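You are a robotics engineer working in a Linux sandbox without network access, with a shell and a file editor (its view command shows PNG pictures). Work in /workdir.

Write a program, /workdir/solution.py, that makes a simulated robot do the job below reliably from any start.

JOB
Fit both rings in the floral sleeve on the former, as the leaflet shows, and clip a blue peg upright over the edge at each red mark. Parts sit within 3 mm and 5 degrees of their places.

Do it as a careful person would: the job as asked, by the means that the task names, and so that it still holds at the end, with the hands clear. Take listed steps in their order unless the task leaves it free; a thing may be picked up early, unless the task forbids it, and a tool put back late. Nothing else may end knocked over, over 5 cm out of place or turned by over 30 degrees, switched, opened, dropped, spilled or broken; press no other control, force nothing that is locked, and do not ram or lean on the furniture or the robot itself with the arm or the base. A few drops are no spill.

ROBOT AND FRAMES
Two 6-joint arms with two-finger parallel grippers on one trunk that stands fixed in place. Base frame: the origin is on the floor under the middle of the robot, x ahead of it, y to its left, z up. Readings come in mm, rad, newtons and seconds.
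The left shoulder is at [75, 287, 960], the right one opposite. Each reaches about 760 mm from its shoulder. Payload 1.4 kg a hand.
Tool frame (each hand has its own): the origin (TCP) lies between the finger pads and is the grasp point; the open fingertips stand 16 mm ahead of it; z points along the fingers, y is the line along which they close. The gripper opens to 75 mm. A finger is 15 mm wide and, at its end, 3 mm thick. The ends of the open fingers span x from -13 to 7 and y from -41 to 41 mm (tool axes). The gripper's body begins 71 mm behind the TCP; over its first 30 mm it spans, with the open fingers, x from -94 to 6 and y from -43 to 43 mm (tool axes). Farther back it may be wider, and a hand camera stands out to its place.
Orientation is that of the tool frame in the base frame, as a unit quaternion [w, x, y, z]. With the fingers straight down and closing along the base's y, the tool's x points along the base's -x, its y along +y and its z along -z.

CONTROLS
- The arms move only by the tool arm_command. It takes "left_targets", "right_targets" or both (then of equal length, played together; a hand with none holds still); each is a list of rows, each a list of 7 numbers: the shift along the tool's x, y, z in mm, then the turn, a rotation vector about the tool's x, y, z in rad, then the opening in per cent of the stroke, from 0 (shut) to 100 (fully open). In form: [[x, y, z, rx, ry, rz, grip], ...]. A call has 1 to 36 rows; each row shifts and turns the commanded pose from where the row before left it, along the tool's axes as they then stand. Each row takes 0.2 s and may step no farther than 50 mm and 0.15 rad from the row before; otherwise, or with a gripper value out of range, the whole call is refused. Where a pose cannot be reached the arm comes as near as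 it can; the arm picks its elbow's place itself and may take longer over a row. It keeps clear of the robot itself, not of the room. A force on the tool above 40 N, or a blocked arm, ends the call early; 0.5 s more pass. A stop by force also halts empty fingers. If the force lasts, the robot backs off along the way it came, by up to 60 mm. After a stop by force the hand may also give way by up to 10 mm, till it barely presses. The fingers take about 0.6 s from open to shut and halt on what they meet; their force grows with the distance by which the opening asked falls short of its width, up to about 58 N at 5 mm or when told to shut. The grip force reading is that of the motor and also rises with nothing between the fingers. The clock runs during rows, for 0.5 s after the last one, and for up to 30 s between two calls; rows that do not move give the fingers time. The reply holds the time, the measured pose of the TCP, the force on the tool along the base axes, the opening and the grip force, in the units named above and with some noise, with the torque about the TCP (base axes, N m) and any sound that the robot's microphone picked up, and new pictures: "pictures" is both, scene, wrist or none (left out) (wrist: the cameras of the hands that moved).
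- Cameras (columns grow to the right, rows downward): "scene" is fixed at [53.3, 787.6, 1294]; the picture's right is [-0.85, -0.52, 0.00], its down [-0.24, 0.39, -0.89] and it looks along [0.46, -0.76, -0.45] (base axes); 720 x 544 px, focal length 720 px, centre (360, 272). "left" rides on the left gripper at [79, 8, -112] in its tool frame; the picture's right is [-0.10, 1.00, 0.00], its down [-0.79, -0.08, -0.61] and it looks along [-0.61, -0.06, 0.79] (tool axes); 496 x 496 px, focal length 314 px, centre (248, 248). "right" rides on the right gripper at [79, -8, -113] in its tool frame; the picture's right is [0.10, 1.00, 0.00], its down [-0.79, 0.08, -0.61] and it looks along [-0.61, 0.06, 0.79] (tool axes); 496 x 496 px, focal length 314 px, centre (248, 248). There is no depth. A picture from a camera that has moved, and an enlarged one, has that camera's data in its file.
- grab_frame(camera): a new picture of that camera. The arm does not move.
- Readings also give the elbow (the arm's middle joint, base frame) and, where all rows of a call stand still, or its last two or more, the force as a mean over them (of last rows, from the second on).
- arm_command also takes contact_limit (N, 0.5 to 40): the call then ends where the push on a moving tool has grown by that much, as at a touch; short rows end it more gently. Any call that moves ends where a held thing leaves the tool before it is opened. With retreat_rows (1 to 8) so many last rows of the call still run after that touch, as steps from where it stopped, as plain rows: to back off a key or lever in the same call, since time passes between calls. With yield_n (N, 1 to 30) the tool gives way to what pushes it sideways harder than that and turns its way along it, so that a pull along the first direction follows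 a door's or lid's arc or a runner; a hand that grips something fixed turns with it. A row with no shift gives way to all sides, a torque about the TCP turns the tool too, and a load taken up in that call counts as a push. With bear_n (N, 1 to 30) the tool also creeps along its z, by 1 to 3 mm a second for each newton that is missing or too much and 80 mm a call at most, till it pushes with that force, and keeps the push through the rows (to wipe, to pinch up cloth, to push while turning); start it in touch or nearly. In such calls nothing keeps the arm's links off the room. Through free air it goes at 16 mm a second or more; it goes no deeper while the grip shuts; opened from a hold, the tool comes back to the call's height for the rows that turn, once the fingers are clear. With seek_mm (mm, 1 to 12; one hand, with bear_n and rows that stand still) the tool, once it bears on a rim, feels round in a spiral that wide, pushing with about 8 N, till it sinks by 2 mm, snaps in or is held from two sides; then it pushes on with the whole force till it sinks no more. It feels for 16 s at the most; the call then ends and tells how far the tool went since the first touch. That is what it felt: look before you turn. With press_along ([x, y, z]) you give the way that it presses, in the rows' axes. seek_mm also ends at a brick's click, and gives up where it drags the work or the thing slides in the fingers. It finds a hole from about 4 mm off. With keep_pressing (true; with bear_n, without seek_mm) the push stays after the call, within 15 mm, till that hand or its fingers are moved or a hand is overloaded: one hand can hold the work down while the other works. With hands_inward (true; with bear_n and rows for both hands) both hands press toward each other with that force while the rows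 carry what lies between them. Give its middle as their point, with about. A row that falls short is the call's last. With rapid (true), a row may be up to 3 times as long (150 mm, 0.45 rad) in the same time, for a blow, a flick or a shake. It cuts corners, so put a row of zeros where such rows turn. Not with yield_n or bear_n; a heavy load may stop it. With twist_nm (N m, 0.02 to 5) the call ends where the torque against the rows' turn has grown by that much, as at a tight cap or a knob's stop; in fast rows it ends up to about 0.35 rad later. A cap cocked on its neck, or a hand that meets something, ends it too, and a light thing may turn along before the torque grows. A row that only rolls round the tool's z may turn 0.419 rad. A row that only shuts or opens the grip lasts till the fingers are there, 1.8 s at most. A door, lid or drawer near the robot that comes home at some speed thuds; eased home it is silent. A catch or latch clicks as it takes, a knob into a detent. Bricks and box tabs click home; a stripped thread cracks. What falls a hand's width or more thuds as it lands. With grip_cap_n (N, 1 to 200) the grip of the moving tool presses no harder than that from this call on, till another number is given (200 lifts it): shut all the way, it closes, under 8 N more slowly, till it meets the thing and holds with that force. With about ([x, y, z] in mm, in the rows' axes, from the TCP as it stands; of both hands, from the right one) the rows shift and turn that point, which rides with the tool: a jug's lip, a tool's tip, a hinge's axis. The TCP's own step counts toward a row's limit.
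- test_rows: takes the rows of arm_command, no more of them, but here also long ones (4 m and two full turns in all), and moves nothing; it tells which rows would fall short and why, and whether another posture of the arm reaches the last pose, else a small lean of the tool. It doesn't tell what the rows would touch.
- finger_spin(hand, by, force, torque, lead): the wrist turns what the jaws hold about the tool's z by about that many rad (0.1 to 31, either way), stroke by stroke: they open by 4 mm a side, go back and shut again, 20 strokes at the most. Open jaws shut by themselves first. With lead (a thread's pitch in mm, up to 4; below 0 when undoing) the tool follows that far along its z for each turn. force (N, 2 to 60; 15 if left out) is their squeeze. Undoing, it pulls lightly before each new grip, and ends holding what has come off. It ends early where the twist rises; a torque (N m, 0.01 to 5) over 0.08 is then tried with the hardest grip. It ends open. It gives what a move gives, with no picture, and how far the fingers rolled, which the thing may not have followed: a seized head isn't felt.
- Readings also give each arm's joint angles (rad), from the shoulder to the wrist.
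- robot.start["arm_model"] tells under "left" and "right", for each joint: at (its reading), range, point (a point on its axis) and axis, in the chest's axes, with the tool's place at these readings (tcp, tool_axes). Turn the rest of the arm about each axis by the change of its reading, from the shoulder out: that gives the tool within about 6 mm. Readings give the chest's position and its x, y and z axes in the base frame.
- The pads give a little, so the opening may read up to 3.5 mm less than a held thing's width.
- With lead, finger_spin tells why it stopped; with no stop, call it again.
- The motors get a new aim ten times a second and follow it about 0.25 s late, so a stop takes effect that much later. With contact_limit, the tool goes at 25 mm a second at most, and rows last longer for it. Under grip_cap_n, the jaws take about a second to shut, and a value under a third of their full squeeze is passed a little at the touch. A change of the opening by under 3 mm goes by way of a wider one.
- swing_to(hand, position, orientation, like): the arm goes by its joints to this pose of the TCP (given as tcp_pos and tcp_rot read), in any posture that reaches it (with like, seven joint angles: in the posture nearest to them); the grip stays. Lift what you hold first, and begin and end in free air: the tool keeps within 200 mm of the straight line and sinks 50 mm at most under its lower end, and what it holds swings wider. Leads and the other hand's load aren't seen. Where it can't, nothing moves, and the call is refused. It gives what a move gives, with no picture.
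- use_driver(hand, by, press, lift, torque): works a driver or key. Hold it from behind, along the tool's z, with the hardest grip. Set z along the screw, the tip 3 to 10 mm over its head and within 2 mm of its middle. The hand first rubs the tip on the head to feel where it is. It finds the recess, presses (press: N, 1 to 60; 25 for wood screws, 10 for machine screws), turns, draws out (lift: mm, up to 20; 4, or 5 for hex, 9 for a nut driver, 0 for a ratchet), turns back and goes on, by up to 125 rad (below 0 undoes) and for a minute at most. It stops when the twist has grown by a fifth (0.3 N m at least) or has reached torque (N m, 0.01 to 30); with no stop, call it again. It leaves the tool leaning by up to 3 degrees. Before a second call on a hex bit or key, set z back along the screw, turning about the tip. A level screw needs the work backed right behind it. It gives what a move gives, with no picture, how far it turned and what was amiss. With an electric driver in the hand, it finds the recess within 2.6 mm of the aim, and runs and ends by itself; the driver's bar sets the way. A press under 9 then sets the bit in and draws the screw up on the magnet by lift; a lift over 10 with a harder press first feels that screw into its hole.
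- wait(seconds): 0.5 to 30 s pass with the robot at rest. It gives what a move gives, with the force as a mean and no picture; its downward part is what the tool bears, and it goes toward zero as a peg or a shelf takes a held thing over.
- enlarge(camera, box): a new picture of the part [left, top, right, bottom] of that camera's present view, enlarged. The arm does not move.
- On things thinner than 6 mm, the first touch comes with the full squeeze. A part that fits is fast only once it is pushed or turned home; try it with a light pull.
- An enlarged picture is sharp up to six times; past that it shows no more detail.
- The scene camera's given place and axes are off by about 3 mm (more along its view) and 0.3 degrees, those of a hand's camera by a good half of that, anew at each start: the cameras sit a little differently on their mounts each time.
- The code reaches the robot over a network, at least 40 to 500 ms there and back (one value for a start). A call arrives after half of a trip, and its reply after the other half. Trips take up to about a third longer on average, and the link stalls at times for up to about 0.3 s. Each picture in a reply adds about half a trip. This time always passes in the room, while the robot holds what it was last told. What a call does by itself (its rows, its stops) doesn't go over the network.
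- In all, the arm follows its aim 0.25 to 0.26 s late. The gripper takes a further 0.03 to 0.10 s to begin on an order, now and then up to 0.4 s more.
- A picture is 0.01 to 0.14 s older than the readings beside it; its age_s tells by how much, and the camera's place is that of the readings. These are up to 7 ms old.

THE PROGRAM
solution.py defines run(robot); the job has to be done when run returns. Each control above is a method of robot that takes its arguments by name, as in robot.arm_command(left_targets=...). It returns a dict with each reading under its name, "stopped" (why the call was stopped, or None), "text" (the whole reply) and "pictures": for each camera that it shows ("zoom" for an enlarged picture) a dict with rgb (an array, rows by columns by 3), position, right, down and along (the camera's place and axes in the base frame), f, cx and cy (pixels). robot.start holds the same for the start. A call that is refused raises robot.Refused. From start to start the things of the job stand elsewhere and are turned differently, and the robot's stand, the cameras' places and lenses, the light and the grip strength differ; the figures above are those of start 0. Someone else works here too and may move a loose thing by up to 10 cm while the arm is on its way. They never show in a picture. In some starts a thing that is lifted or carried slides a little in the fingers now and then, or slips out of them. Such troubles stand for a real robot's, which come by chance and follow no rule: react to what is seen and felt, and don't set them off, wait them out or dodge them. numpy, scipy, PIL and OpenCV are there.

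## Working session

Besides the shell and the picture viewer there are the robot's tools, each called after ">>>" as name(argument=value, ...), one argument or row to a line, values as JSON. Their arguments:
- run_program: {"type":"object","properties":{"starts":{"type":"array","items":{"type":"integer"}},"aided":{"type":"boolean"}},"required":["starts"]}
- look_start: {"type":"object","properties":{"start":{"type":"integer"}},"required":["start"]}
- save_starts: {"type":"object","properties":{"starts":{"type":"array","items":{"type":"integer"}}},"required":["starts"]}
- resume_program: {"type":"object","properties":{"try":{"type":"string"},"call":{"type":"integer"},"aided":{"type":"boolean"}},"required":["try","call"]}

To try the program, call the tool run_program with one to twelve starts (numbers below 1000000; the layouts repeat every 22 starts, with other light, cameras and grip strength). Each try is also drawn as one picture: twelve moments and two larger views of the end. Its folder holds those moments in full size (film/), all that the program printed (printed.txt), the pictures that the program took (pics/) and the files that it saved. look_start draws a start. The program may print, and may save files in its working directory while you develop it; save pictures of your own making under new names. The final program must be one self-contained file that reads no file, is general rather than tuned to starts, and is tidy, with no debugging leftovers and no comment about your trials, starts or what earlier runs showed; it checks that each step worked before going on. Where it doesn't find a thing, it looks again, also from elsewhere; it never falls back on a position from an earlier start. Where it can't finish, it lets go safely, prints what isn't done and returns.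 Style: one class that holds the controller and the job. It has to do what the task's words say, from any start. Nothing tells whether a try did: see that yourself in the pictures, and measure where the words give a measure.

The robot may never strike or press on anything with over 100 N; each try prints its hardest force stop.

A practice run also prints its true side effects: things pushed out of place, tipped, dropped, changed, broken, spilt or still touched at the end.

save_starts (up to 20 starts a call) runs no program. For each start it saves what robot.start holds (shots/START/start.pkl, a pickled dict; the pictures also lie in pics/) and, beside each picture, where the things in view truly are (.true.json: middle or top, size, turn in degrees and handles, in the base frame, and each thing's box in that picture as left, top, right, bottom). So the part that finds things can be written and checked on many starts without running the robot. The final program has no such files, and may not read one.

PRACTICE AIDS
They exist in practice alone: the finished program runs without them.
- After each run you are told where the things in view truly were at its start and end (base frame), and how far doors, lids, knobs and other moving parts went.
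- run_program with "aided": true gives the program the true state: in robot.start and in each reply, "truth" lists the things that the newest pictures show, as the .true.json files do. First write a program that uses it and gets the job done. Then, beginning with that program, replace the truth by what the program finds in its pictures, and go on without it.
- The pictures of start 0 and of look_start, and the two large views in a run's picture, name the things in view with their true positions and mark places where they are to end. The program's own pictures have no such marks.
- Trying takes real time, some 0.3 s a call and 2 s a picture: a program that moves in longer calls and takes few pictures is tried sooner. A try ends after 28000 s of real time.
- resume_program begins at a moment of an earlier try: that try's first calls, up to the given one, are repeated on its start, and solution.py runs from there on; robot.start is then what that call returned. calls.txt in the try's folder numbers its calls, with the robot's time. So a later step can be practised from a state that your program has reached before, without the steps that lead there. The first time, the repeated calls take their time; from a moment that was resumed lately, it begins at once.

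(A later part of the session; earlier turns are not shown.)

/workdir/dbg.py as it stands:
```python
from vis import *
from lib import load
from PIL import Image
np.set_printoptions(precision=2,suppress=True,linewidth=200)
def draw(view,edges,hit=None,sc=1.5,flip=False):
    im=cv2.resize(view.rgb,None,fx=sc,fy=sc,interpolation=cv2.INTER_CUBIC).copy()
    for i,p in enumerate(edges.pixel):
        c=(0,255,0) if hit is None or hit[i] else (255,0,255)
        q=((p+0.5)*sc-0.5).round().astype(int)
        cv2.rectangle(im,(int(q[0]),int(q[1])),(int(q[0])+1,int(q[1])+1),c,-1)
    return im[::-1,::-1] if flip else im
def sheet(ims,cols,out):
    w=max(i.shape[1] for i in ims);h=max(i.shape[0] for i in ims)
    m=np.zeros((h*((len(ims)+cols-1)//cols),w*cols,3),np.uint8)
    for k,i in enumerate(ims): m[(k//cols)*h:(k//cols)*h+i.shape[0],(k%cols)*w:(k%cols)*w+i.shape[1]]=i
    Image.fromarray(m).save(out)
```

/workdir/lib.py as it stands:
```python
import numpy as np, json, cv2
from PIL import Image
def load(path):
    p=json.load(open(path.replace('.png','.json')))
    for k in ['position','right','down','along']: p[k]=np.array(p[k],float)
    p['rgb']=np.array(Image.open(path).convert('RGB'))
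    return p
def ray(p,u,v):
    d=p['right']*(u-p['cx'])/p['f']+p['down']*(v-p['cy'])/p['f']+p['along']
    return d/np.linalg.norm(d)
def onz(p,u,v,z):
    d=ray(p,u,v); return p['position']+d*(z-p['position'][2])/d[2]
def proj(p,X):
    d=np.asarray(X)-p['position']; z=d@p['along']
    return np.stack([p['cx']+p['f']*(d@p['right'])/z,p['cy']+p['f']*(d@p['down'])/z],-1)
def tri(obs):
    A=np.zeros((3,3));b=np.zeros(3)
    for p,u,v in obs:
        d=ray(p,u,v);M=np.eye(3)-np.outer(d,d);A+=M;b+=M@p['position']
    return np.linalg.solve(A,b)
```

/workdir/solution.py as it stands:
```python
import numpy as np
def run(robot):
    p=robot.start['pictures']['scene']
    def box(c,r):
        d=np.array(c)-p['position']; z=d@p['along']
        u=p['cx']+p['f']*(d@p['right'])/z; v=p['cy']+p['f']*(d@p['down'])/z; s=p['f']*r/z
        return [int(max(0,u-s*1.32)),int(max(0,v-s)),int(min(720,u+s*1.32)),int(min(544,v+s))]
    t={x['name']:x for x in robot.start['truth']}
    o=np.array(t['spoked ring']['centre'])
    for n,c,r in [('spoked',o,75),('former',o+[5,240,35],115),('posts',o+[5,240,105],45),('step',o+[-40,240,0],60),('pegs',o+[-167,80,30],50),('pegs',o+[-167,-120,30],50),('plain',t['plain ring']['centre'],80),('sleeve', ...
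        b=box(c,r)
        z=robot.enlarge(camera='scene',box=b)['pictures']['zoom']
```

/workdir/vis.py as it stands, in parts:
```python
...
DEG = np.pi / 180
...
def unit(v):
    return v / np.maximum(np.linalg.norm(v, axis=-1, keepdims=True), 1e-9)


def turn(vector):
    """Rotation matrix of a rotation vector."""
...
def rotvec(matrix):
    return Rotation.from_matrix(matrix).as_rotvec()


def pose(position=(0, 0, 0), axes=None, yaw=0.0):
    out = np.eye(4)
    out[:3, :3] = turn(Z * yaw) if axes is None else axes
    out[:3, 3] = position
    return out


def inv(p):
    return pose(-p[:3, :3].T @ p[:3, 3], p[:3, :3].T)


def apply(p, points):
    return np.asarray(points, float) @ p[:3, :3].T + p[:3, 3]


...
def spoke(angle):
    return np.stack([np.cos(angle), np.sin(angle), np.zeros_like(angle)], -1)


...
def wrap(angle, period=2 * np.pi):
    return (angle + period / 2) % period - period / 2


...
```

View /workdir/m0.png

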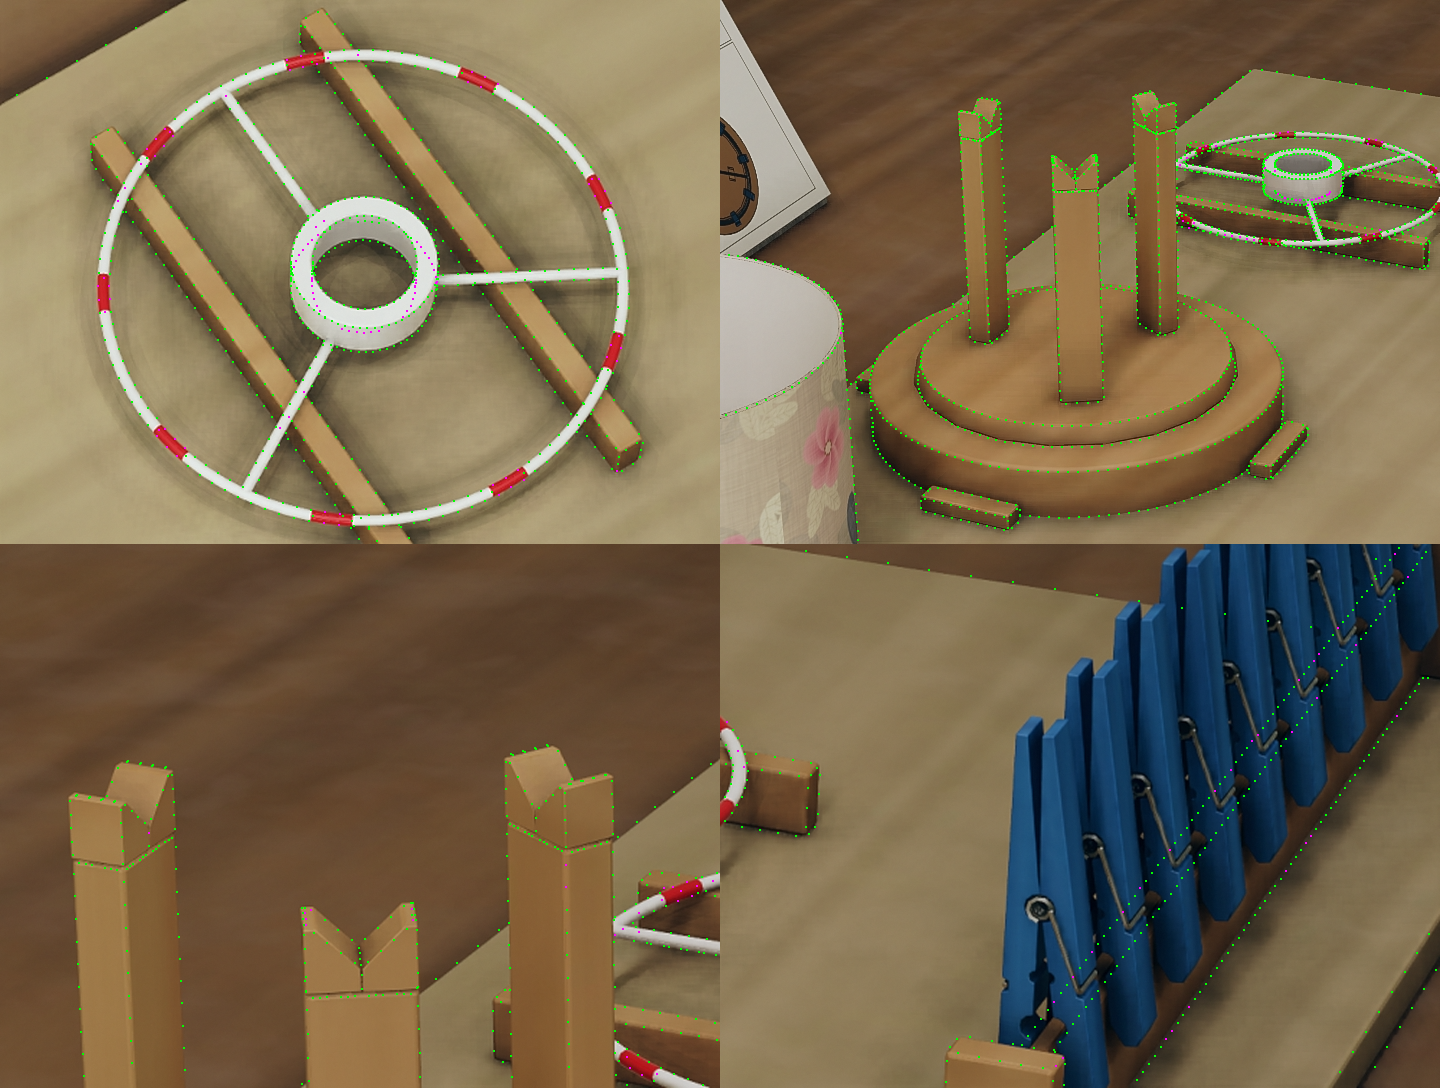

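```bash
cd /workdir; cat > arm.py <<'E'
from vis import *

JOINTS = [0, 1, 3, 4, 5, 6]


def tool_axes(heading, tilt, roll=0.0):
    """Fingers leaning by tilt from straight down toward heading, closing level when roll is zero."""
    return turn(Z * heading) @ turn(Y * (np.pi - tilt)) @ turn(Z * roll)


def make_chain(start, hand):
    model = start['arm_model'][hand]
    chest = pose(start['chest position'], Rotation.from_matrix(np.array(start['chest axes']).T).as_matrix())
    tool = pose(model['tcp'], Rotation.from_matrix(np.array(model['tool_axes']).T).as_matrix())
    chain = Rec(at=np.array(model['at'])[JOINTS], limits=np.array(model['range'])[JOINTS], tool=chest @ tool,
                points=apply(chest, np.array(model['point'])[JOINTS]),
                axes=unit(np.array(model['axis'])[JOINTS]) @ chest[:3, :3].T)
    return chain


def forward(chain, q):
    """The tool's pose and its Jacobian at these joint angles."""
    moved, points, axes = np.eye(4), [], []
    for point, axis, angle in zip(chain.points, chain.axes, q - chain.at):
        points.append(moved[:3, :3] @ point + moved[:3, 3])
        axes.append(moved[:3, :3] @ axis)
        spin = turn(axis * angle)
        moved = moved @ pose(point - spin @ point, spin)
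    tool = moved @ chain.tool
    return tool, np.r_[np.cross(axes, tool[:3, 3] - np.array(points)).T, np.transpose(axes)]


def arm_shape(chain, tool, lengths=None):
    """Joint angles, up to each joint's sign and zero, that put the tool there, and the reach to spare."""
    wrist = apply(tool, chain.wrist)
    heading = np.arctan2(*(wrist - chain.points[0])[1::-1])
    out, side = spoke(heading), spoke(heading + np.pi / 2)
    z = tool[:3, 2]
    pitch, swing = np.arctan2(z[2], z @ out), np.arcsin(np.clip(z @ side, -1, 1))
    hinge = np.cos(pitch) * Z - np.sin(pitch) * out
    roll = np.arctan2(tool[:3, 1] @ hinge, -tool[:3, 0] @ hinge)
    upper, fore, link, shoulder = chain.lengths
    x = (wrist - chain.points[0]) @ out - shoulder - link * np.cos(pitch)
    y = wrist[2] - chain.points[1][2] - link * np.sin(pitch)
    span = np.hypot(x, y)
    rise = np.arctan2(y, x) + np.arccos(np.clip((upper ** 2 + span ** 2 - fore ** 2) / (2 * upper * span), -1, 1))
    fall = np.arctan2(y - upper * np.sin(rise), x - upper * np.cos(rise))
    return np.array([heading, rise, fall - rise, wrap(pitch - fall), swing, roll]), upper + fore - span


def calibrate_chain(chain):
    p, a = chain.points, chain.axes
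    wrist = p[4] + a[4] * ((p[5] - p[4]) @ a[4])
    chain.wrist = apply(inv(chain.tool), wrist)
    chain.lengths = [np.linalg.norm(v) for v in (p[2] - p[1], p[3] - p[2], wrist - p[3], (p[1] - p[0])[:2])]
    shape = arm_shape(chain, chain.tool)[0]
    chain.signs = np.sign(arm_shape(chain, forward(chain, chain.at + 0.02)[0])[0] - shape)
    chain.zero = chain.at - chain.signs * shape
    return chain


def inverse(chain, tool):
    """Joint angles for the pose, the reach to spare (mm) and the least room to a joint limit (rad)."""
    shape, spare = arm_shape(chain, tool)
    q = chain.zero + chain.signs * shape
    return q, spare, np.minimum(q - chain.limits[:, 0], chain.limits[:, 1] - q).min()
E
cat > reach.py <<'E'
from arm import *
import pickle
np.set_printoptions(precision=2,suppress=True,linewidth=200)
st=pickle.load(open('shots/0/start.pkl','rb'))
K={h:calibrate_chain(make_chain(st,h)) for h in ('left','right')}
for h,k in K.items():
    print(k.wrist,k.lengths,k.signs,k.zero); q=k.at+[.3,.5,.4,-.6,.7,.8]; print(inverse(k,forward(k,q)[0])[0]-q)
def ok(k,T,sp=8):
    q,s,m=inverse(k,T); return s>sp and m>0.05
for F in [(634,40),(634,-10),(634,-60),(684,40),(684,-60),(684,-110),(534,-110),(584,-110)]:
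    print(F)
    for h,k in K.items():
        for sg in(1,-1):
            o=[]
            for a in range(60,300,10):
                for t in range(0,91,1):
                    R=tool_axes((a-sg*90)*DEG,t*DEG); p=np.r_[np.array(F)+73*spoke(np.array(a*DEG))[:2],930]-R[:,2]*4
                    if ok(k,pose(p,R)):
                        if t<=70:o.append(f'{a}:{t}')
                        break
            print('   place',h,sg,' '.join(o))
    for h in ['right']:
      for hd in (90,-90):
        o=[]
        for i in range(9):
            ts=[t for t in range(0,80,1) if ok(K[h],pose(np.array([F[0]-176,F[1]-136-31*i,838])-tool_axes(hd*DEG,t*DEG)[:,2]*4,tool_axes(hd*DEG,t*DEG)))]
            o.append(f'{ts[0]}-{ts[-1]}' if ts else 'x')
        print('   pick',h,hd,' '.join(o))
E
time python3 reach.py
```

```text
[ -44.06   -0.07 -166.31] [np.float64(263.9566820521884), np.float64(252.22345251780214), np.float64(73.93843395000874), np.float64(20.012496096189484)] [-1. -1. -1. -1.  1. -1.] [-0.    1.57  0.24 -0.24  1.57 -0.  ]
[-0.  0. -0.  0.  0.  0.]
[ -44.02    0.01 -166.28] [np.float64(263.9690512162364), np.float64(252.23744765597363), np.float64(74.08815413664041), np.float64(19.983242980057035)] [ 1. -1. -1. -1. -1.  1.] [ 0.    1.57  0.24 -0.24  1.57 -0.  ]
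[-0.  0. -0.  0. -0. -0.]
(634, 40)
   place left 1 60:47 70:43 80:41 90:39 100:39 110:40 120:43 130:52
   place left -1 180:54 190:43 200:40 210:39 220:39 230:40 240:43 250:46 260:51 270:57 280:66
   place right 1 100:65 110:58 120:53 130:50 140:48 150:47 160:48 170:52 180:60
   place right -1 240:62 250:53 260:49 270:48 280:48 290:50
   pick right 90 0-79 0-79 0-79 0-76 0-69 0-63 0-57 0-50 0-44
   pick right -90 0-8 0-16 0-23 0-30 0-37 0-43 0-50 0-56 0-62
(634, -10)
   place left 1 60:50 70:47 80:45 90:44 100:44 110:47 120:54
   place left -1 180:57 190:49 200:45 210:44 220:44 230:46 240:49 250:53 260:59 270:67
   place right 1 90:63 100:56 110:50 120:46 130:44 140:42 150:42 160:43 170:46 180:56
   place right -1 230:62 240:49 250:44 260:42 270:42 280:43 290:45
   pick right 90 0-79 0-78 0-72 0-65 0-59 0-53 0-47 0-40 0-34
   pick right -90 0-21 0-28 0-34 0-41 0-47 0-53 0-60 0-66 0-72
(634, -60)
   place left 1 60:55 70:52 80:50 90:50 100:52 110:57 120:68
   place left -1 180:62 190:54 200:51 210:50 220:51 230:53 240:57 250:62 260:70
   place right 1 80:62 90:54 100:48 110:44 120:41 130:38 140:37 150:37 160:38 170:42 180:52
   place right -1 220:70 230:46 240:39 250:37 260:37 270:38 280:39 290:42
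   pick right 90 0-74 0-68 0-61 0-55 0-49 0-43 0-36 0-30 0-23
   pick right -90 0-32 0-38 0-45 0-51 0-57 0-63 0-70 0-76 0-79
(684, 40)
   place left 1 60:59 70:54 80:51 90:50 100:50 110:52 120:57 130:68
   place left -1 190:61 200:54 210:50 220:50 230:51 240:53 250:56 260:62 270:70
   place right 1 110:70 120:64 130:60 140:59 150:59 160:61 170:67
   place right -1 250:65 260:60 270:59 280:59 290:61
   pick right 90 0-79 0-79 0-79 0-77 0-71 0-65 0-59 0-53 0-47
   pick right -90 0-14 0-21 0-28 0-34 0-40 0-47 0-52 0-58 0-64
(684, -60)
   place left 1 60:68 70:64 80:62 90:62 100:64 110:69
   place left -1 190:69 200:64 210:62 220:62 230:64 240:68
   place right 1 90:66 100:59 110:54 120:51 130:49 140:48 150:49 160:52 170:60
   place right -1 230:63 240:53 250:49 260:48 270:48 280:50 290:53
   pick right 90 0-76 0-69 0-64 0-58 0-52 0-46 0-40 0-34 0-28
   pick right -90 0-35 0-42 0-48 0-54 0-59 0-65 0-71 0-77 0-79
(684, -110)
   place left 1 80:69 90:70
   place left -1 210:69 220:70
   place right 1 80:66 90:58 100:53 110:49 120:46 130:44 140:44 150:45 160:49 170:59
   place right -1 220:67 230:52 240:46 250:44 260:44 270:45 280:47 290:51
   pick right 90 0-66 0-60 0-54 0-48 0-42 0-36 0-30 0-23 0-16
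   pick right -90 0-46 0-51 0-57 0-63 0-69 0-75 0-79 0-79 0-79
(534, -110)
   place left 1 60:41 70:39 80:38 90:38 100:40 110:46 120:65
   place left -1 160:59 170:45 180:40 190:38 200:38 210:39 220:41 230:44 240:48 250:54 260:62
   place right 1 60:47 70:38 80:31 90:27 100:23 110:20 120:17 130:14 140:11 150:8 160:6 170:3 180:0 190:0 200:0 210:0 220:0
   place right -1 180:0 190:0 200:0 210:0 220:0 230:2 240:5 250:7 260:10 270:13 280:16 290:19
   pick right 90 0-59 0-52 0-45 0-38 0-30 0-23 0-15 0-6 x
   pick right -90 0-34 0-41 0-49 0-56 0-63 0-71 0-79 0-79 0-79
(584, -110)
   place left 1 60:50 70:48 80:47 90:48 100:51 110:58
   place left -1 170:63 180:53 190:49 200:47 210:47 220:49 230:52 240:56 250:63
   place right 1 60:62 70:50 80:42 90:37 100:32 110:29 120:26 130:24 140:22 150:20 160:19 170:18 180:17 190:27
   place right -1 210:27 220:17 230:18 240:19 250:20 260:22 270:24 280:26 290:29
   pick right 90 0-62 0-55 0-48 0-42 0-35 0-28 0-21 0-13 0-4
   pick right -90 0-39 0-45 0-52 0-59 0-65 0-72 0-79 0-79 0-79
real	0m33.038s
user	0m32.878s
sys	0m0.161s
```

```bash
cd /workdir; cat > j.py <<'E'
from arm import *
import pickle,sys
np.set_printoptions(precision=2,suppress=True,linewidth=200)
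st=pickle.load(open('shots/19/start.pkl','rb'))
k=calibrate_chain(make_chain(st,'right'))
L=pickle.load(open('runs/004_start19/log.pkl','rb'))
prev=None
for l in L:
    qc=inverse(k,pose(*l['cmd']['right']))[0]; qm=np.array(l['right_joint angles'])[JOINTS]
    print((qc-(qc if prev is None else prev[0]))*1000//1,'moved',(qm-(qm if prev is None else prev[1]))*1000,'lag',np.round((qc-qm)*1000),(forward(k,qm)[0][:3,3]-l['right_tcp_pos']).round(1)); prev=qc,qm
E
python3 j.py | sed 's/\. / /g; s/\.]/]/g; s/  */ /g'
```

```text
[0 0 0 0 0 0] moved [0 0 0 0 0 0] lag [ 4 -10 6 0 -0 3] [-0.4 -0.3 0.1]
[ 495 696 -565 -194 373 333] moved [ 498 674 -540 -210 368 333] lag [ 1 13 -19 17 5 3] [-0.2 -0.1 0.4]
[0 0 0 0 0 0] moved [ 0 0 -1 0 0 -1] lag [ 1 13 -18 17 5 4] [ 0.1 -0.1 0.6]
[-2 5 -8 2 -1 -1] moved [ 0 8 -9 6 0 0] lag [ 0 10 -17 13 4 3] [-0.4 -0.1 -0.4]
[-2 5 -8 2 -1 -1] moved [ 0 6 -12 5 -1 0] lag [ -1 10 -12 11 4 3] [-0.4 0.1 -0.1]
[-2 5 -8 2 -1 -1] moved [-2 5 -9 2 1 0] lag [ -0 10 -11 11 2 2] [ 0.3 -0.6 0.8]
[-2 5 -8 2 -1 -1] moved [ 0 7 -7 1 -1 0] lag [ -1 8 -12 12 2 1] [ 0 -0.3 -0.2]
[-2 5 -8 2 -1 -1] moved [-2 2 -5 2 0 0] lag [ -1 12 -14 13 1 0] [ 0.3 -0.5 0.3]
[-2 5 -8 2 -1 -1] moved [ 0 7 -11 4 0 0] lag [ -2 10 -11 11 0 -0] [0.3 0 0.5]
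[ 1 -6 7 -3 0 0] moved [0 0 0 0 0 0] lag [-1 5 -3 9 1 0] [ 0.3 -0.3 0.1]
[ 1 -6 7 -3 0 0] moved [2 0 0 0 0 0] lag [-1 -1 4 6 2 1] [-0.2 -0.2 -0.1]
[ 1 -6 7 -3 0 0] moved [0 0 2 1 1 0] lag [-0 -6 10 3 2 2] [-0.2 -0.6 -0.4]
[ 1 -6 7 -3 0 0] moved [ 2 -2 16 -1 0 0] lag [-1 -9 2 2 3 3] [-0.1 -0.1 0.3]
[ 1 -6 7 -3 0 0] moved [0 0 3 1 0 1] lag [ 0 -15 6 -2 4 2] [ 0 -0.3 -0.5]
[ 1 -6 7 -3 0 0] moved [ 2 -5 4 0 0 0] lag [ -1 -15 10 -4 5 3] [-0.1 0.4 0.3]
[ 3 1 -3 0 2 2] moved [1 0 0 0 2 2] lag [ 2 -13 7 -3 5 3] [-0.1 -0.3 0.5]
[ 3 2 -3 0 2 2] moved [4 0 1 0 4 2] lag [ 1 -11 3 -2 4 3] [-0.4 0.3 0.1]
[ 3 2 -3 0 2 2] moved [ 2 0 -1 0 1 2] lag [ 2 -9 1 -1 5 4] [ 0.3 -0.1 0.4]
[ 3 2 -3 0 2 2] moved [3 0 0 0 4 3] lag [ 3 -7 -2 -0 4 3] [ 0.4 -0.7 0.4]
[ 3 2 -3 0 2 2] moved [5 0 0 0 2 2] lag [ 1 -5 -5 1 4 3] [ 0.1 -0.1 0.6]
[ 3 2 -4 0 2 2] moved [2 0 0 0 1 0] lag [ 2 -3 -8 2 6 5] [-0.1 -0 0.4]
[-4 -3 3 -1 -3 -3] moved [0 0 0 0 0 0] lag [-1 -5 -5 1 3 3] [-0.1 0.1 0.2]
[-4 -3 2 -1 -3 -3] moved [-2 0 0 0 0 0] lag [-2 -7 -2 -0 1 1] [-0 -0.3 0.3]
[-4 -3 2 -1 -3 -3] moved [-3 0 0 0 -1 0] lag [-3 -9 1 -1 -1 -1] [-0 -0.7 0.2]
[-4 -3 2 -1 -3 -3] moved [0 0 0 0 0 0] lag [ -6 -11 4 -2 -3 -4] [-0.3 0.2 -0.1]
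[-4 -3 2 -1 -3 -3] moved [-2 0 0 0 0 0] lag [ -7 -13 7 -3 -6 -6] [-0.1 -0.1 -0.1]
[-4 -2 2 -1 -3 -3] moved [-5 0 1 0 -2 -2] lag [ -6 -15 9 -4 -6 -6] [-0.2 -0.2 -0.5]
[ 0 -2 -5 5 0 0] moved [0 0 0 0 2 0] lag [ -6 -16 5 2 -8 -6] [-0.1 -0.5 -0.4]
[ 0 -2 -5 5 0 0] moved [ 0 -4 0 2 0 0] lag [ -6 -13 0 5 -8 -6] [-0.1 -0.3 0.2]
[ 0 -2 -5 5 0 0] moved [ 0 0 -1 2 0 0] lag [ -6 -15 -3 9 -8 -6] [ 0.1 -0.3 0.6]
[ 0 -2 -5 5 0 0] moved [-2 0 0 7 -2 0] lag [ -4 -16 -8 7 -6 -6] [ 0.1 -0.6 0.1]
[ 0 -2 -5 5 0 0] moved [ 0 -2 0 3 0 0] lag [ -4 -15 -12 10 -6 -6] [ 0 -0.5 0.1]
[ 0 -2 -5 5 0 0] moved [ 2 -3 -4 4 0 0] lag [ -6 -13 -13 12 -6 -6] [0.1 0.6 0.4]
[ 0 1 4 -6 0 0] moved [-2 0 0 0 0 0] lag [ -4 -12 -8 6 -6 -6] [ 0.1 -0.3 0.3]
[ 0 1 4 -6 0 0] moved [0 0 0 0 2 0] lag [ -4 -11 -4 0 -8 -6] [ 0.2 -0.6 0.1]
[ 0 1 4 -6 0 0] moved [ 0 0 0 0 -2 0] lag [ -4 -10 1 -5 -6 -6] [ 0 -0.1 0.2]
[ 0 1 4 -6 0 0] moved [ 0 0 0 -4 0 0] lag [-4 -8 5 -7 -6 -6] [ 0.6 -0 1.1]
[ 0 1 4 -6 0 0] moved [ 0 0 4 -1 0 0] lag [ -4 -7 6 -11 -6 -6] [ 0 -0.5 0.2]
[ 0 1 4 -6 0 0] moved [ 0 0 5 -7 0 -2] lag [ -4 -6 5 -10 -6 -4] [-0.5 -0.3 0 ]
[ -5 273 -304 29 -4 -4] moved [ -3 253 -290 14 -2 -1] lag [-5 15 -8 6 -8 -6] [ 0.2 -0.6 0.2]
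[ 0 67 123 -192 0 0] moved [ 0 68 114 -180 0 0] lag [-5 15 1 -6 -8 -6] [-0.4 -0.2 0.3]
[-119 12 -23 13 -91 -77] moved [ -91 9 -9 3 -145 -65] lag [-33 18 -12 4 46 -17] [-0.2 0.5 0.5]
[0 0 0 0 0 0] moved [0 0 0 0 0 0] lag [-33 18 -12 4 46 -17] [-0.3 0.5 0.4]
```

```bash
cd /workdir; cat > build.py <<'E'
import sys,re
parts=[open(f).read() for f in sys.argv[1:]]
out=parts[0]+''.join('\n\n'+re.sub(r'^from (vis|arm|kit|job) import \*\n','',p,flags=re.M).lstrip('\n') for p in parts[1:])
open('solution.py','w').write(out)
E
cat > exp1.py <<'E'
import pickle
def run(robot):
    st=robot.start; t={x['name']:x for x in st['truth']}
    O=np.array(t['spoked ring']['centre'])*[1,1,0]+[5,240,752]
    K={h:calibrate_chain(make_chain(st,h)) for h in ('left','right')}
    log=[]; cmd={}
    def rec(r,h):
        log.append((h,cmd[h],{k:v for k,v in r.items() if k not in('pictures','truth','text')},list(r.get('pictures',{})))); return r
    def swing(h,T):
        q=Rotation.from_matrix(T[:3,:3]).as_quat(); cmd[h]=T
        rec(robot.swing_to(hand=h,position=T[:3,3].tolist(),orientation=[q[3],*q[:3]]),h)
    def go(h,T,grip=100,**kw):
        q1,s,m=inverse(K[h],T)
        if s<3 or m<0.03: print('skip',h,T[:3,3],s,m); return
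        q0=inverse(K[h],cmd[h])[0]; n=int(np.abs(q1-q0).max()/0.06)+1; rows=[];P=cmd[h]
        for i in range(n):
            N=forward(K[h],q0+(q1-q0)*(i+1)/n)[0]; d=inv(P)@N; rows.append([*d[:3,3],*rotvec(d[:3,:3]),grip]);P=N
        rows=np.array(rows).tolist()+[[0,0,0,0,0,0,grip]]*2; cmd[h]=P
        while len(rows)>36: robot.arm_command(**{h+'_targets':rows[:30]}); rows=rows[30:]
        return rec(robot.arm_command(**{h+'_targets':rows},**kw),h)
    def zoomat(c,r):
        p=st['pictures']['scene']; d=np.array(c)-p['position']; z=d@p['along']
        u=p['cx']+p['f']*(d@p['right'])/z; v=p['cy']+p['f']*(d@p['down'])/z; s=p['f']*r/z
        robot.enlarge(camera='scene',box=[int(max(0,u-s*1.32)),int(max(0,v-s)),int(min(720,u+s*1.32)),int(min(544,v+s))])
    P=lambda p,hd,ti,ro=0: pose(O+p,tool_axes(hd*DEG,ti*DEG,ro*DEG))
    swing('left',pose([300,250,1000],tool_axes(0,0))); swing('right',pose([300,-400,1000],tool_axes(0,0)))
    h='left'
    go(h,P([-200,150,170],-30,0),pictures='wrist'); zoomat(O+[-200,150,240],110)
    go(h,P([-200,150,170],60,0),grip=20,pictures='wrist'); zoomat(O+[-200,150,240],110)
    for a in [([-200,330,150],0,10),([-120,410,80],0,40),([-150,345,80],0,45,90),([-250,200,230],-20,15),([-160,120,200],-30,30),([-120,80,200],-30,45),([-60,40,200],-30,55),([-60,-40,190],-50,65),([-140,60,100],-25,40,90),([-100,250,180],-10,45),([-150,120,220],-40,35,-60)]:
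        go(h,P(*a),pictures='wrist')
    r=go(h,P([70,0,150],-20,80),pictures='wrist')
    for b in ([100,0,250,150],[200,0,350,150],[170,60,330,220],[0,0,200,200]): robot.enlarge(camera=h,box=b)
    go(h,P([-100,60,250],-20,50)); go(h,pose([250,330,1050],tool_axes(0,0)))
    h='right'
    for a in [([-300,-300,200],0,10),([-200,-250,200],0,25),([-100,-260,150],10,45),([-120,-80,200],20,45),([-60,50,200],50,55),([-10,-60,200],10,55),([-150,0,200],50,40),([-180,-80,160],90,50),([-178,-60,160],-90,10),([-178,-330,140],-90,45),([-178,-300,170],0,0),([-178,-440,160],90,30),([-178,-410,110],90,42)]:
        go(h,P(*a),pictures='wrist')
    robot.enlarge(camera=h,box=[150,0,350,200])
    go(h,P([-178,-410,90],90,42),pictures='wrist');robot.enlarge(camera=h,box=[140,0,360,220])
    pickle.dump((st['arm_model'],O,log),open('log.pkl','wb'))
E
python3 build.py vis.py arm.py exp1.py
```

```text
(no output)
```

>>> run_program(
  starts=[0],
  aided=true,
)

```text
start 0: the program ran to its end; ended at 129 s after 38 calls; force stops 0; side effects: none; picture: runs/006_start0/film.png
truly, at the start (base frame, mm): plain ring middle [529.0, 385.0, 767.0], turned -90.0 degrees; floral sleeve middle [634.0, 230.0, 807.0], turned -90.0 degrees; spoked ring middle [629.0, -200.0, 773.0], turned -90.0 degrees; blue peg middle [462.0, -96.0, 806.0], turned 0.0 degrees; blue peg middle [462.0, -127.0, 806.0], turned 0.0 degrees; blue peg middle [462.0, -158.0, 806.0], turned 0.0 degrees; blue peg middle [462.0, -189.0, 806.0], turned 0.0 degrees; blue peg middle [462.0, -220.0, 806.0], turned 0.0 degrees; blue peg middle [462.0, -251.0, 806.0], turned 0.0 degrees; blue peg middle [462.0, -282.0, 806.0], turned 0.0 degrees; blue peg middle [462.0, -313.0, 806.0], turned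 0.0 degrees; blue peg middle [462.0, -344.0, 806.0], turned 0.0 degrees; blue peg lever middle [454.0, -344.0, 803.0], turned to 9.7 degrees (shut 0.0, open 15.0); blue peg lever middle [454.0, -313.0, 803.0], turned to 9.7 degrees (shut 0.0, open 15.0); blue peg lever middle [454.0, -282.0, 803.0], turned to 9.7 degrees (shut 0.0, open 15.0); blue peg lever middle [454.0, -251.0, 803.0], turned to 9.7 degrees (shut 0.0, open 15.0)
truly, at the end (base frame, mm): plain ring middle [529.0, 385.0, 767.0], turned -90.0 degrees; floral sleeve middle [634.0, 230.0, 807.0], turned -90.0 degrees; spoked ring middle [629.0, -200.0, 773.0], turned -90.0 degrees; blue peg middle [462.0, -96.0, 806.0], turned 0.0 degrees; blue peg middle [462.0, -127.0, 806.0], turned 0.0 degrees; blue peg middle [462.0, -158.0, 806.0], turned 0.0 degrees; blue peg middle [462.0, -189.0, 806.0], turned 0.0 degrees; blue peg middle [462.0, -220.0, 806.0], turned 0.0 degrees; blue peg middle [462.0, -251.0, 806.0], turned 0.0 degrees; blue peg middle [462.0, -282.0, 806.0], turned 0.0 degrees; blue peg middle [462.0, -313.0, 806.0], turned 0.0 degrees; blue peg middle [462.0, -344.0, 806.0], turned 0.0 degrees; blue peg lever middle [454.0, -344.0, 803.0], turned to 9.7 degrees (shut 0.0, open 15.0); blue peg lever middle [454.0, -313.0, 803.0], turned to 9.7 degrees (shut 0.0, open 15.0); blue peg lever middle [454.0, -282.0, 803.0], turned to 9.7 degrees (shut 0.0, open 15.0); blue peg lever middle [454.0, -251.0, 803.0], turned to 9.7 degrees (shut 0.0, open 15.0)
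truly, parts that move: blue peg lever turns from 0 (shut) to 15 (open) degrees: 9.7 at the start, 9.7 to 9.7 on the way, 9.7 at the end; blue peg lever turns from 0 (shut) to 15 (open) degrees: 9.7 at the start, 9.7 to 9.7 on the way, 9.7 at the end; blue peg lever turns from 0 (shut) to 15 (open) degrees: 9.7 at the start, 9.7 to 9.7 on the way, 9.7 at the end; blue peg lever turns from 0 (shut) to 15 (open) degrees: 9.7 at the start, 9.7 to 9.7 on the way, 9.7 at the end; blue peg lever turns from 0 (shut) to 15 (open) degrees: 9.7 at the start, 9.7 to 9.7 on the way, 9.7 at the end; blue peg lever turns from 0 (shut) to 15 (open) degrees: 9.7 at the start, 9.7 to 9.7 on the way, 9.7 at the end; blue peg lever turns from 0 (shut) to 15 (open) degrees: 9.7 at the start, 9.7 to 9.7 on the way, 9.7 at the end; blue peg lever turns from 0 (shut) to 15 (open) degrees: 9.7 at the start, 9.7 to 9.7 on the way, 9.7 at the end
skip left [ 250.  330. 1050.] 121.63591443564087 -0.0667459149814491
skip right [456. -20. 912.] 12.064539988806473 -0.10856357798659166
skip right [ 456. -370.  862.] 72.61105632990183 0.020604744333512226
skip right [ 456. -370.  842.] 77.861476625075 0.020604744333512226
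```

```bash
cd /workdir; ls runs/006_start0/pics/*.png | xargs -n1 basename | tr '\n' ' '; python3 - <<'E'
from dbg import *
import glob
z=sorted(glob.glob('runs/006_start0/pics/*zoom.png'))
ims=[load(f)['rgb'] for f in z]
ims=[i if k<2 else i[::-1,::-1] for k,i in enumerate(ims)]
ims[0]=(255*(ims[0]/255.)**0.55).astype(np.uint8);ims[1]=(255*(ims[1]/255.)**0.55).astype(np.uint8)
sheet([ims[0],ims[1],ims[2],ims[3],ims[4],ims[5]],2,'m0.png')
E
```

```text
000_left.png 000_right.png 000_scene.png 003_left.png 005_zoom.png 006_left.png 008_zoom.png 009_left.png 011_left.png 012_left.png 014_left.png 016_left.png 017_left.png 019_left.png 020_left.png 021_left.png 023_left.png 025_left.png 026_left.png 028_zoom.png 029_zoom.png 030_zoom.png 031_zoom.png 034_right.png 035_right.png 037_right.png 038_right.png 040_right.png 041_right.png 043_right.png 044_right.png 048_right.png 049_right.png 053_right.png 054_zoom.png 055_zoom.png 
```

View /workdir/m0.png

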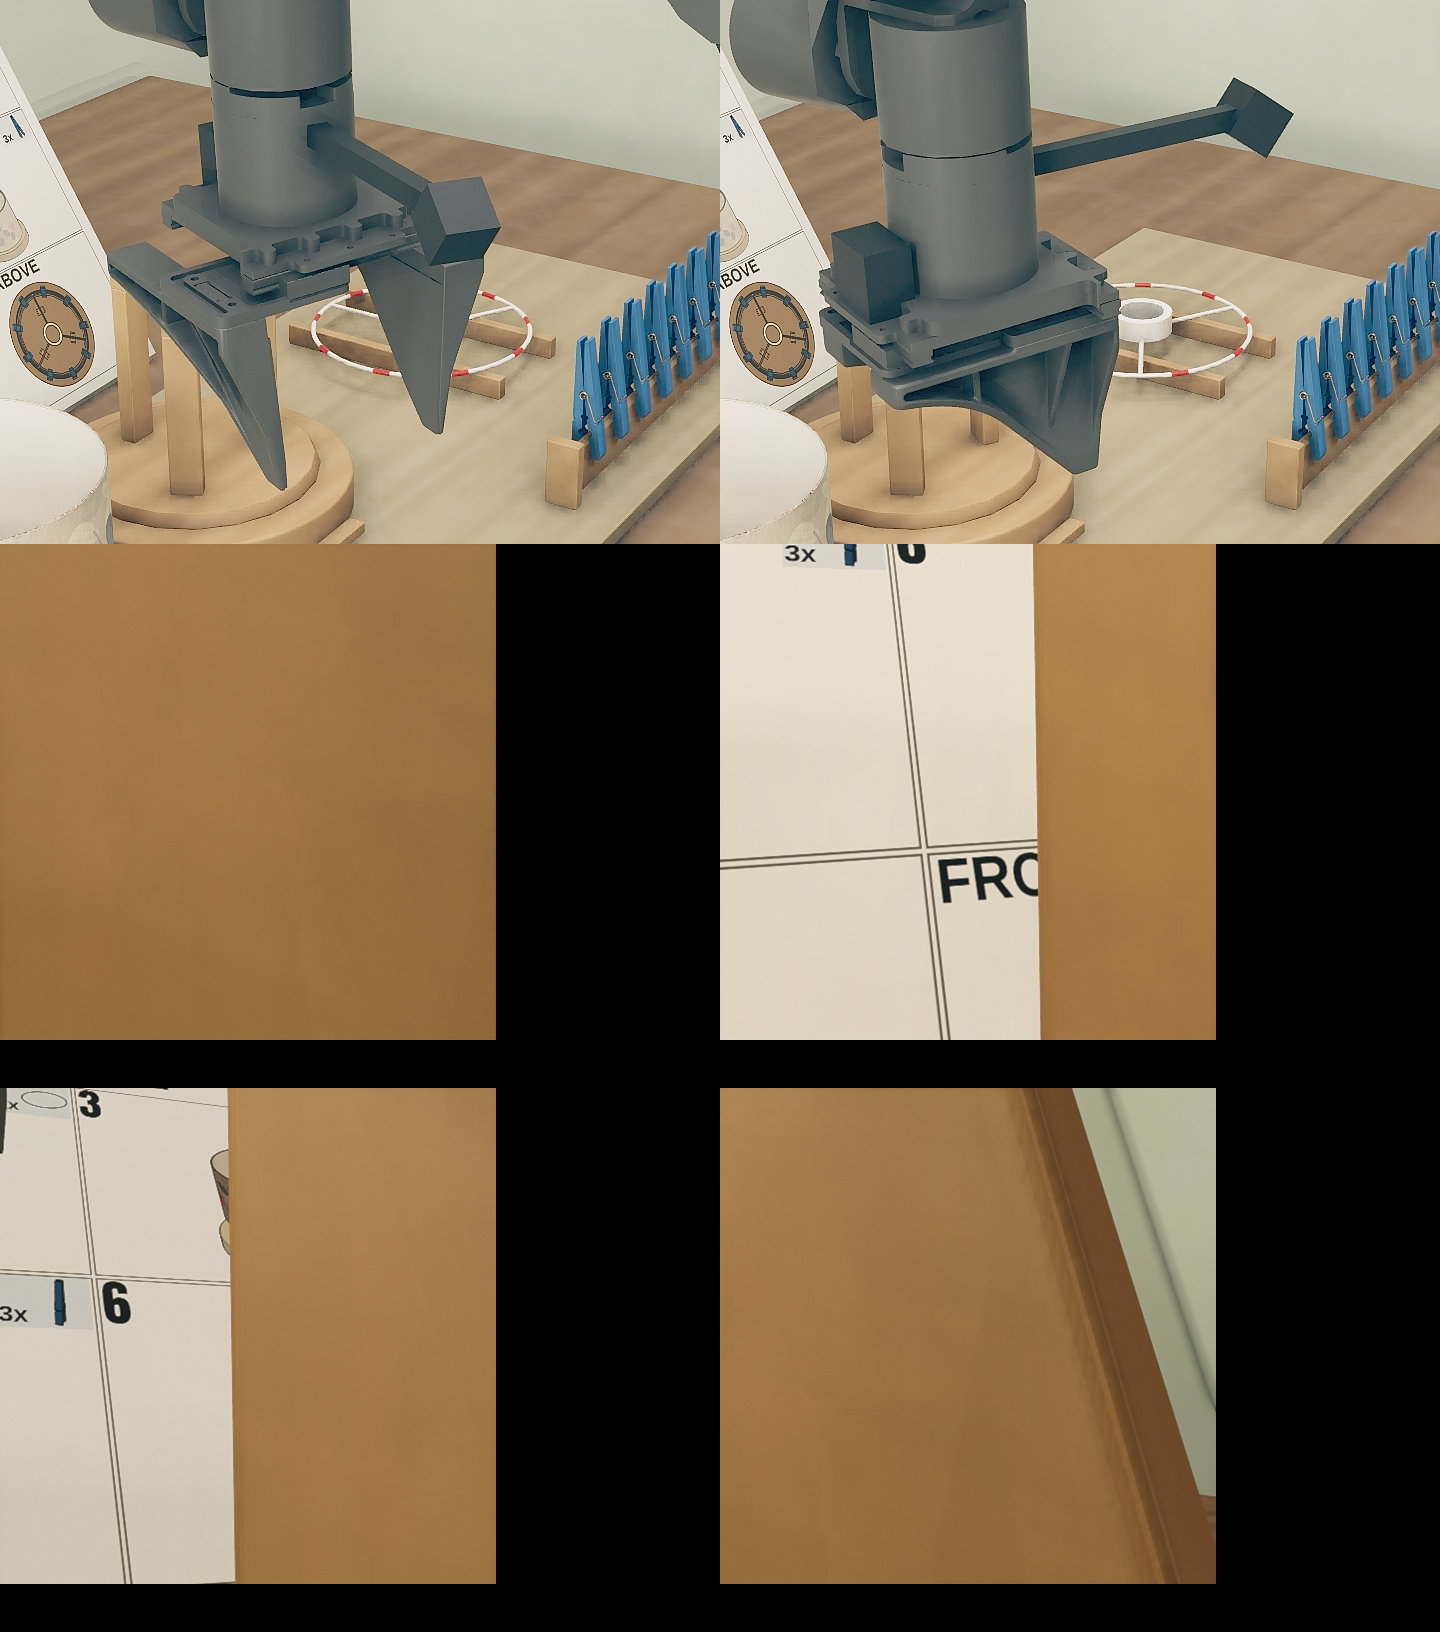

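```bash
cd /workdir; python3 - <<'E'
from dbg import *
d='runs/006_start0/pics/'
a=load(d+'053_right.png')['rgb'];b=load(d+'055_zoom.png')['rgb']
g=lambda i:(255*(i/255.)**0.6).astype(np.uint8)
sheet([cv2.resize(g(a),None,fx=1.5,fy=1.5,interpolation=cv2.INTER_CUBIC),cv2.resize(load(d+'048_right.png')['rgb'],None,fx=1.5,fy=1.5,interpolation=cv2.INTER_CUBIC)],2,'m0.png')
E
```

```text
(no output)
```

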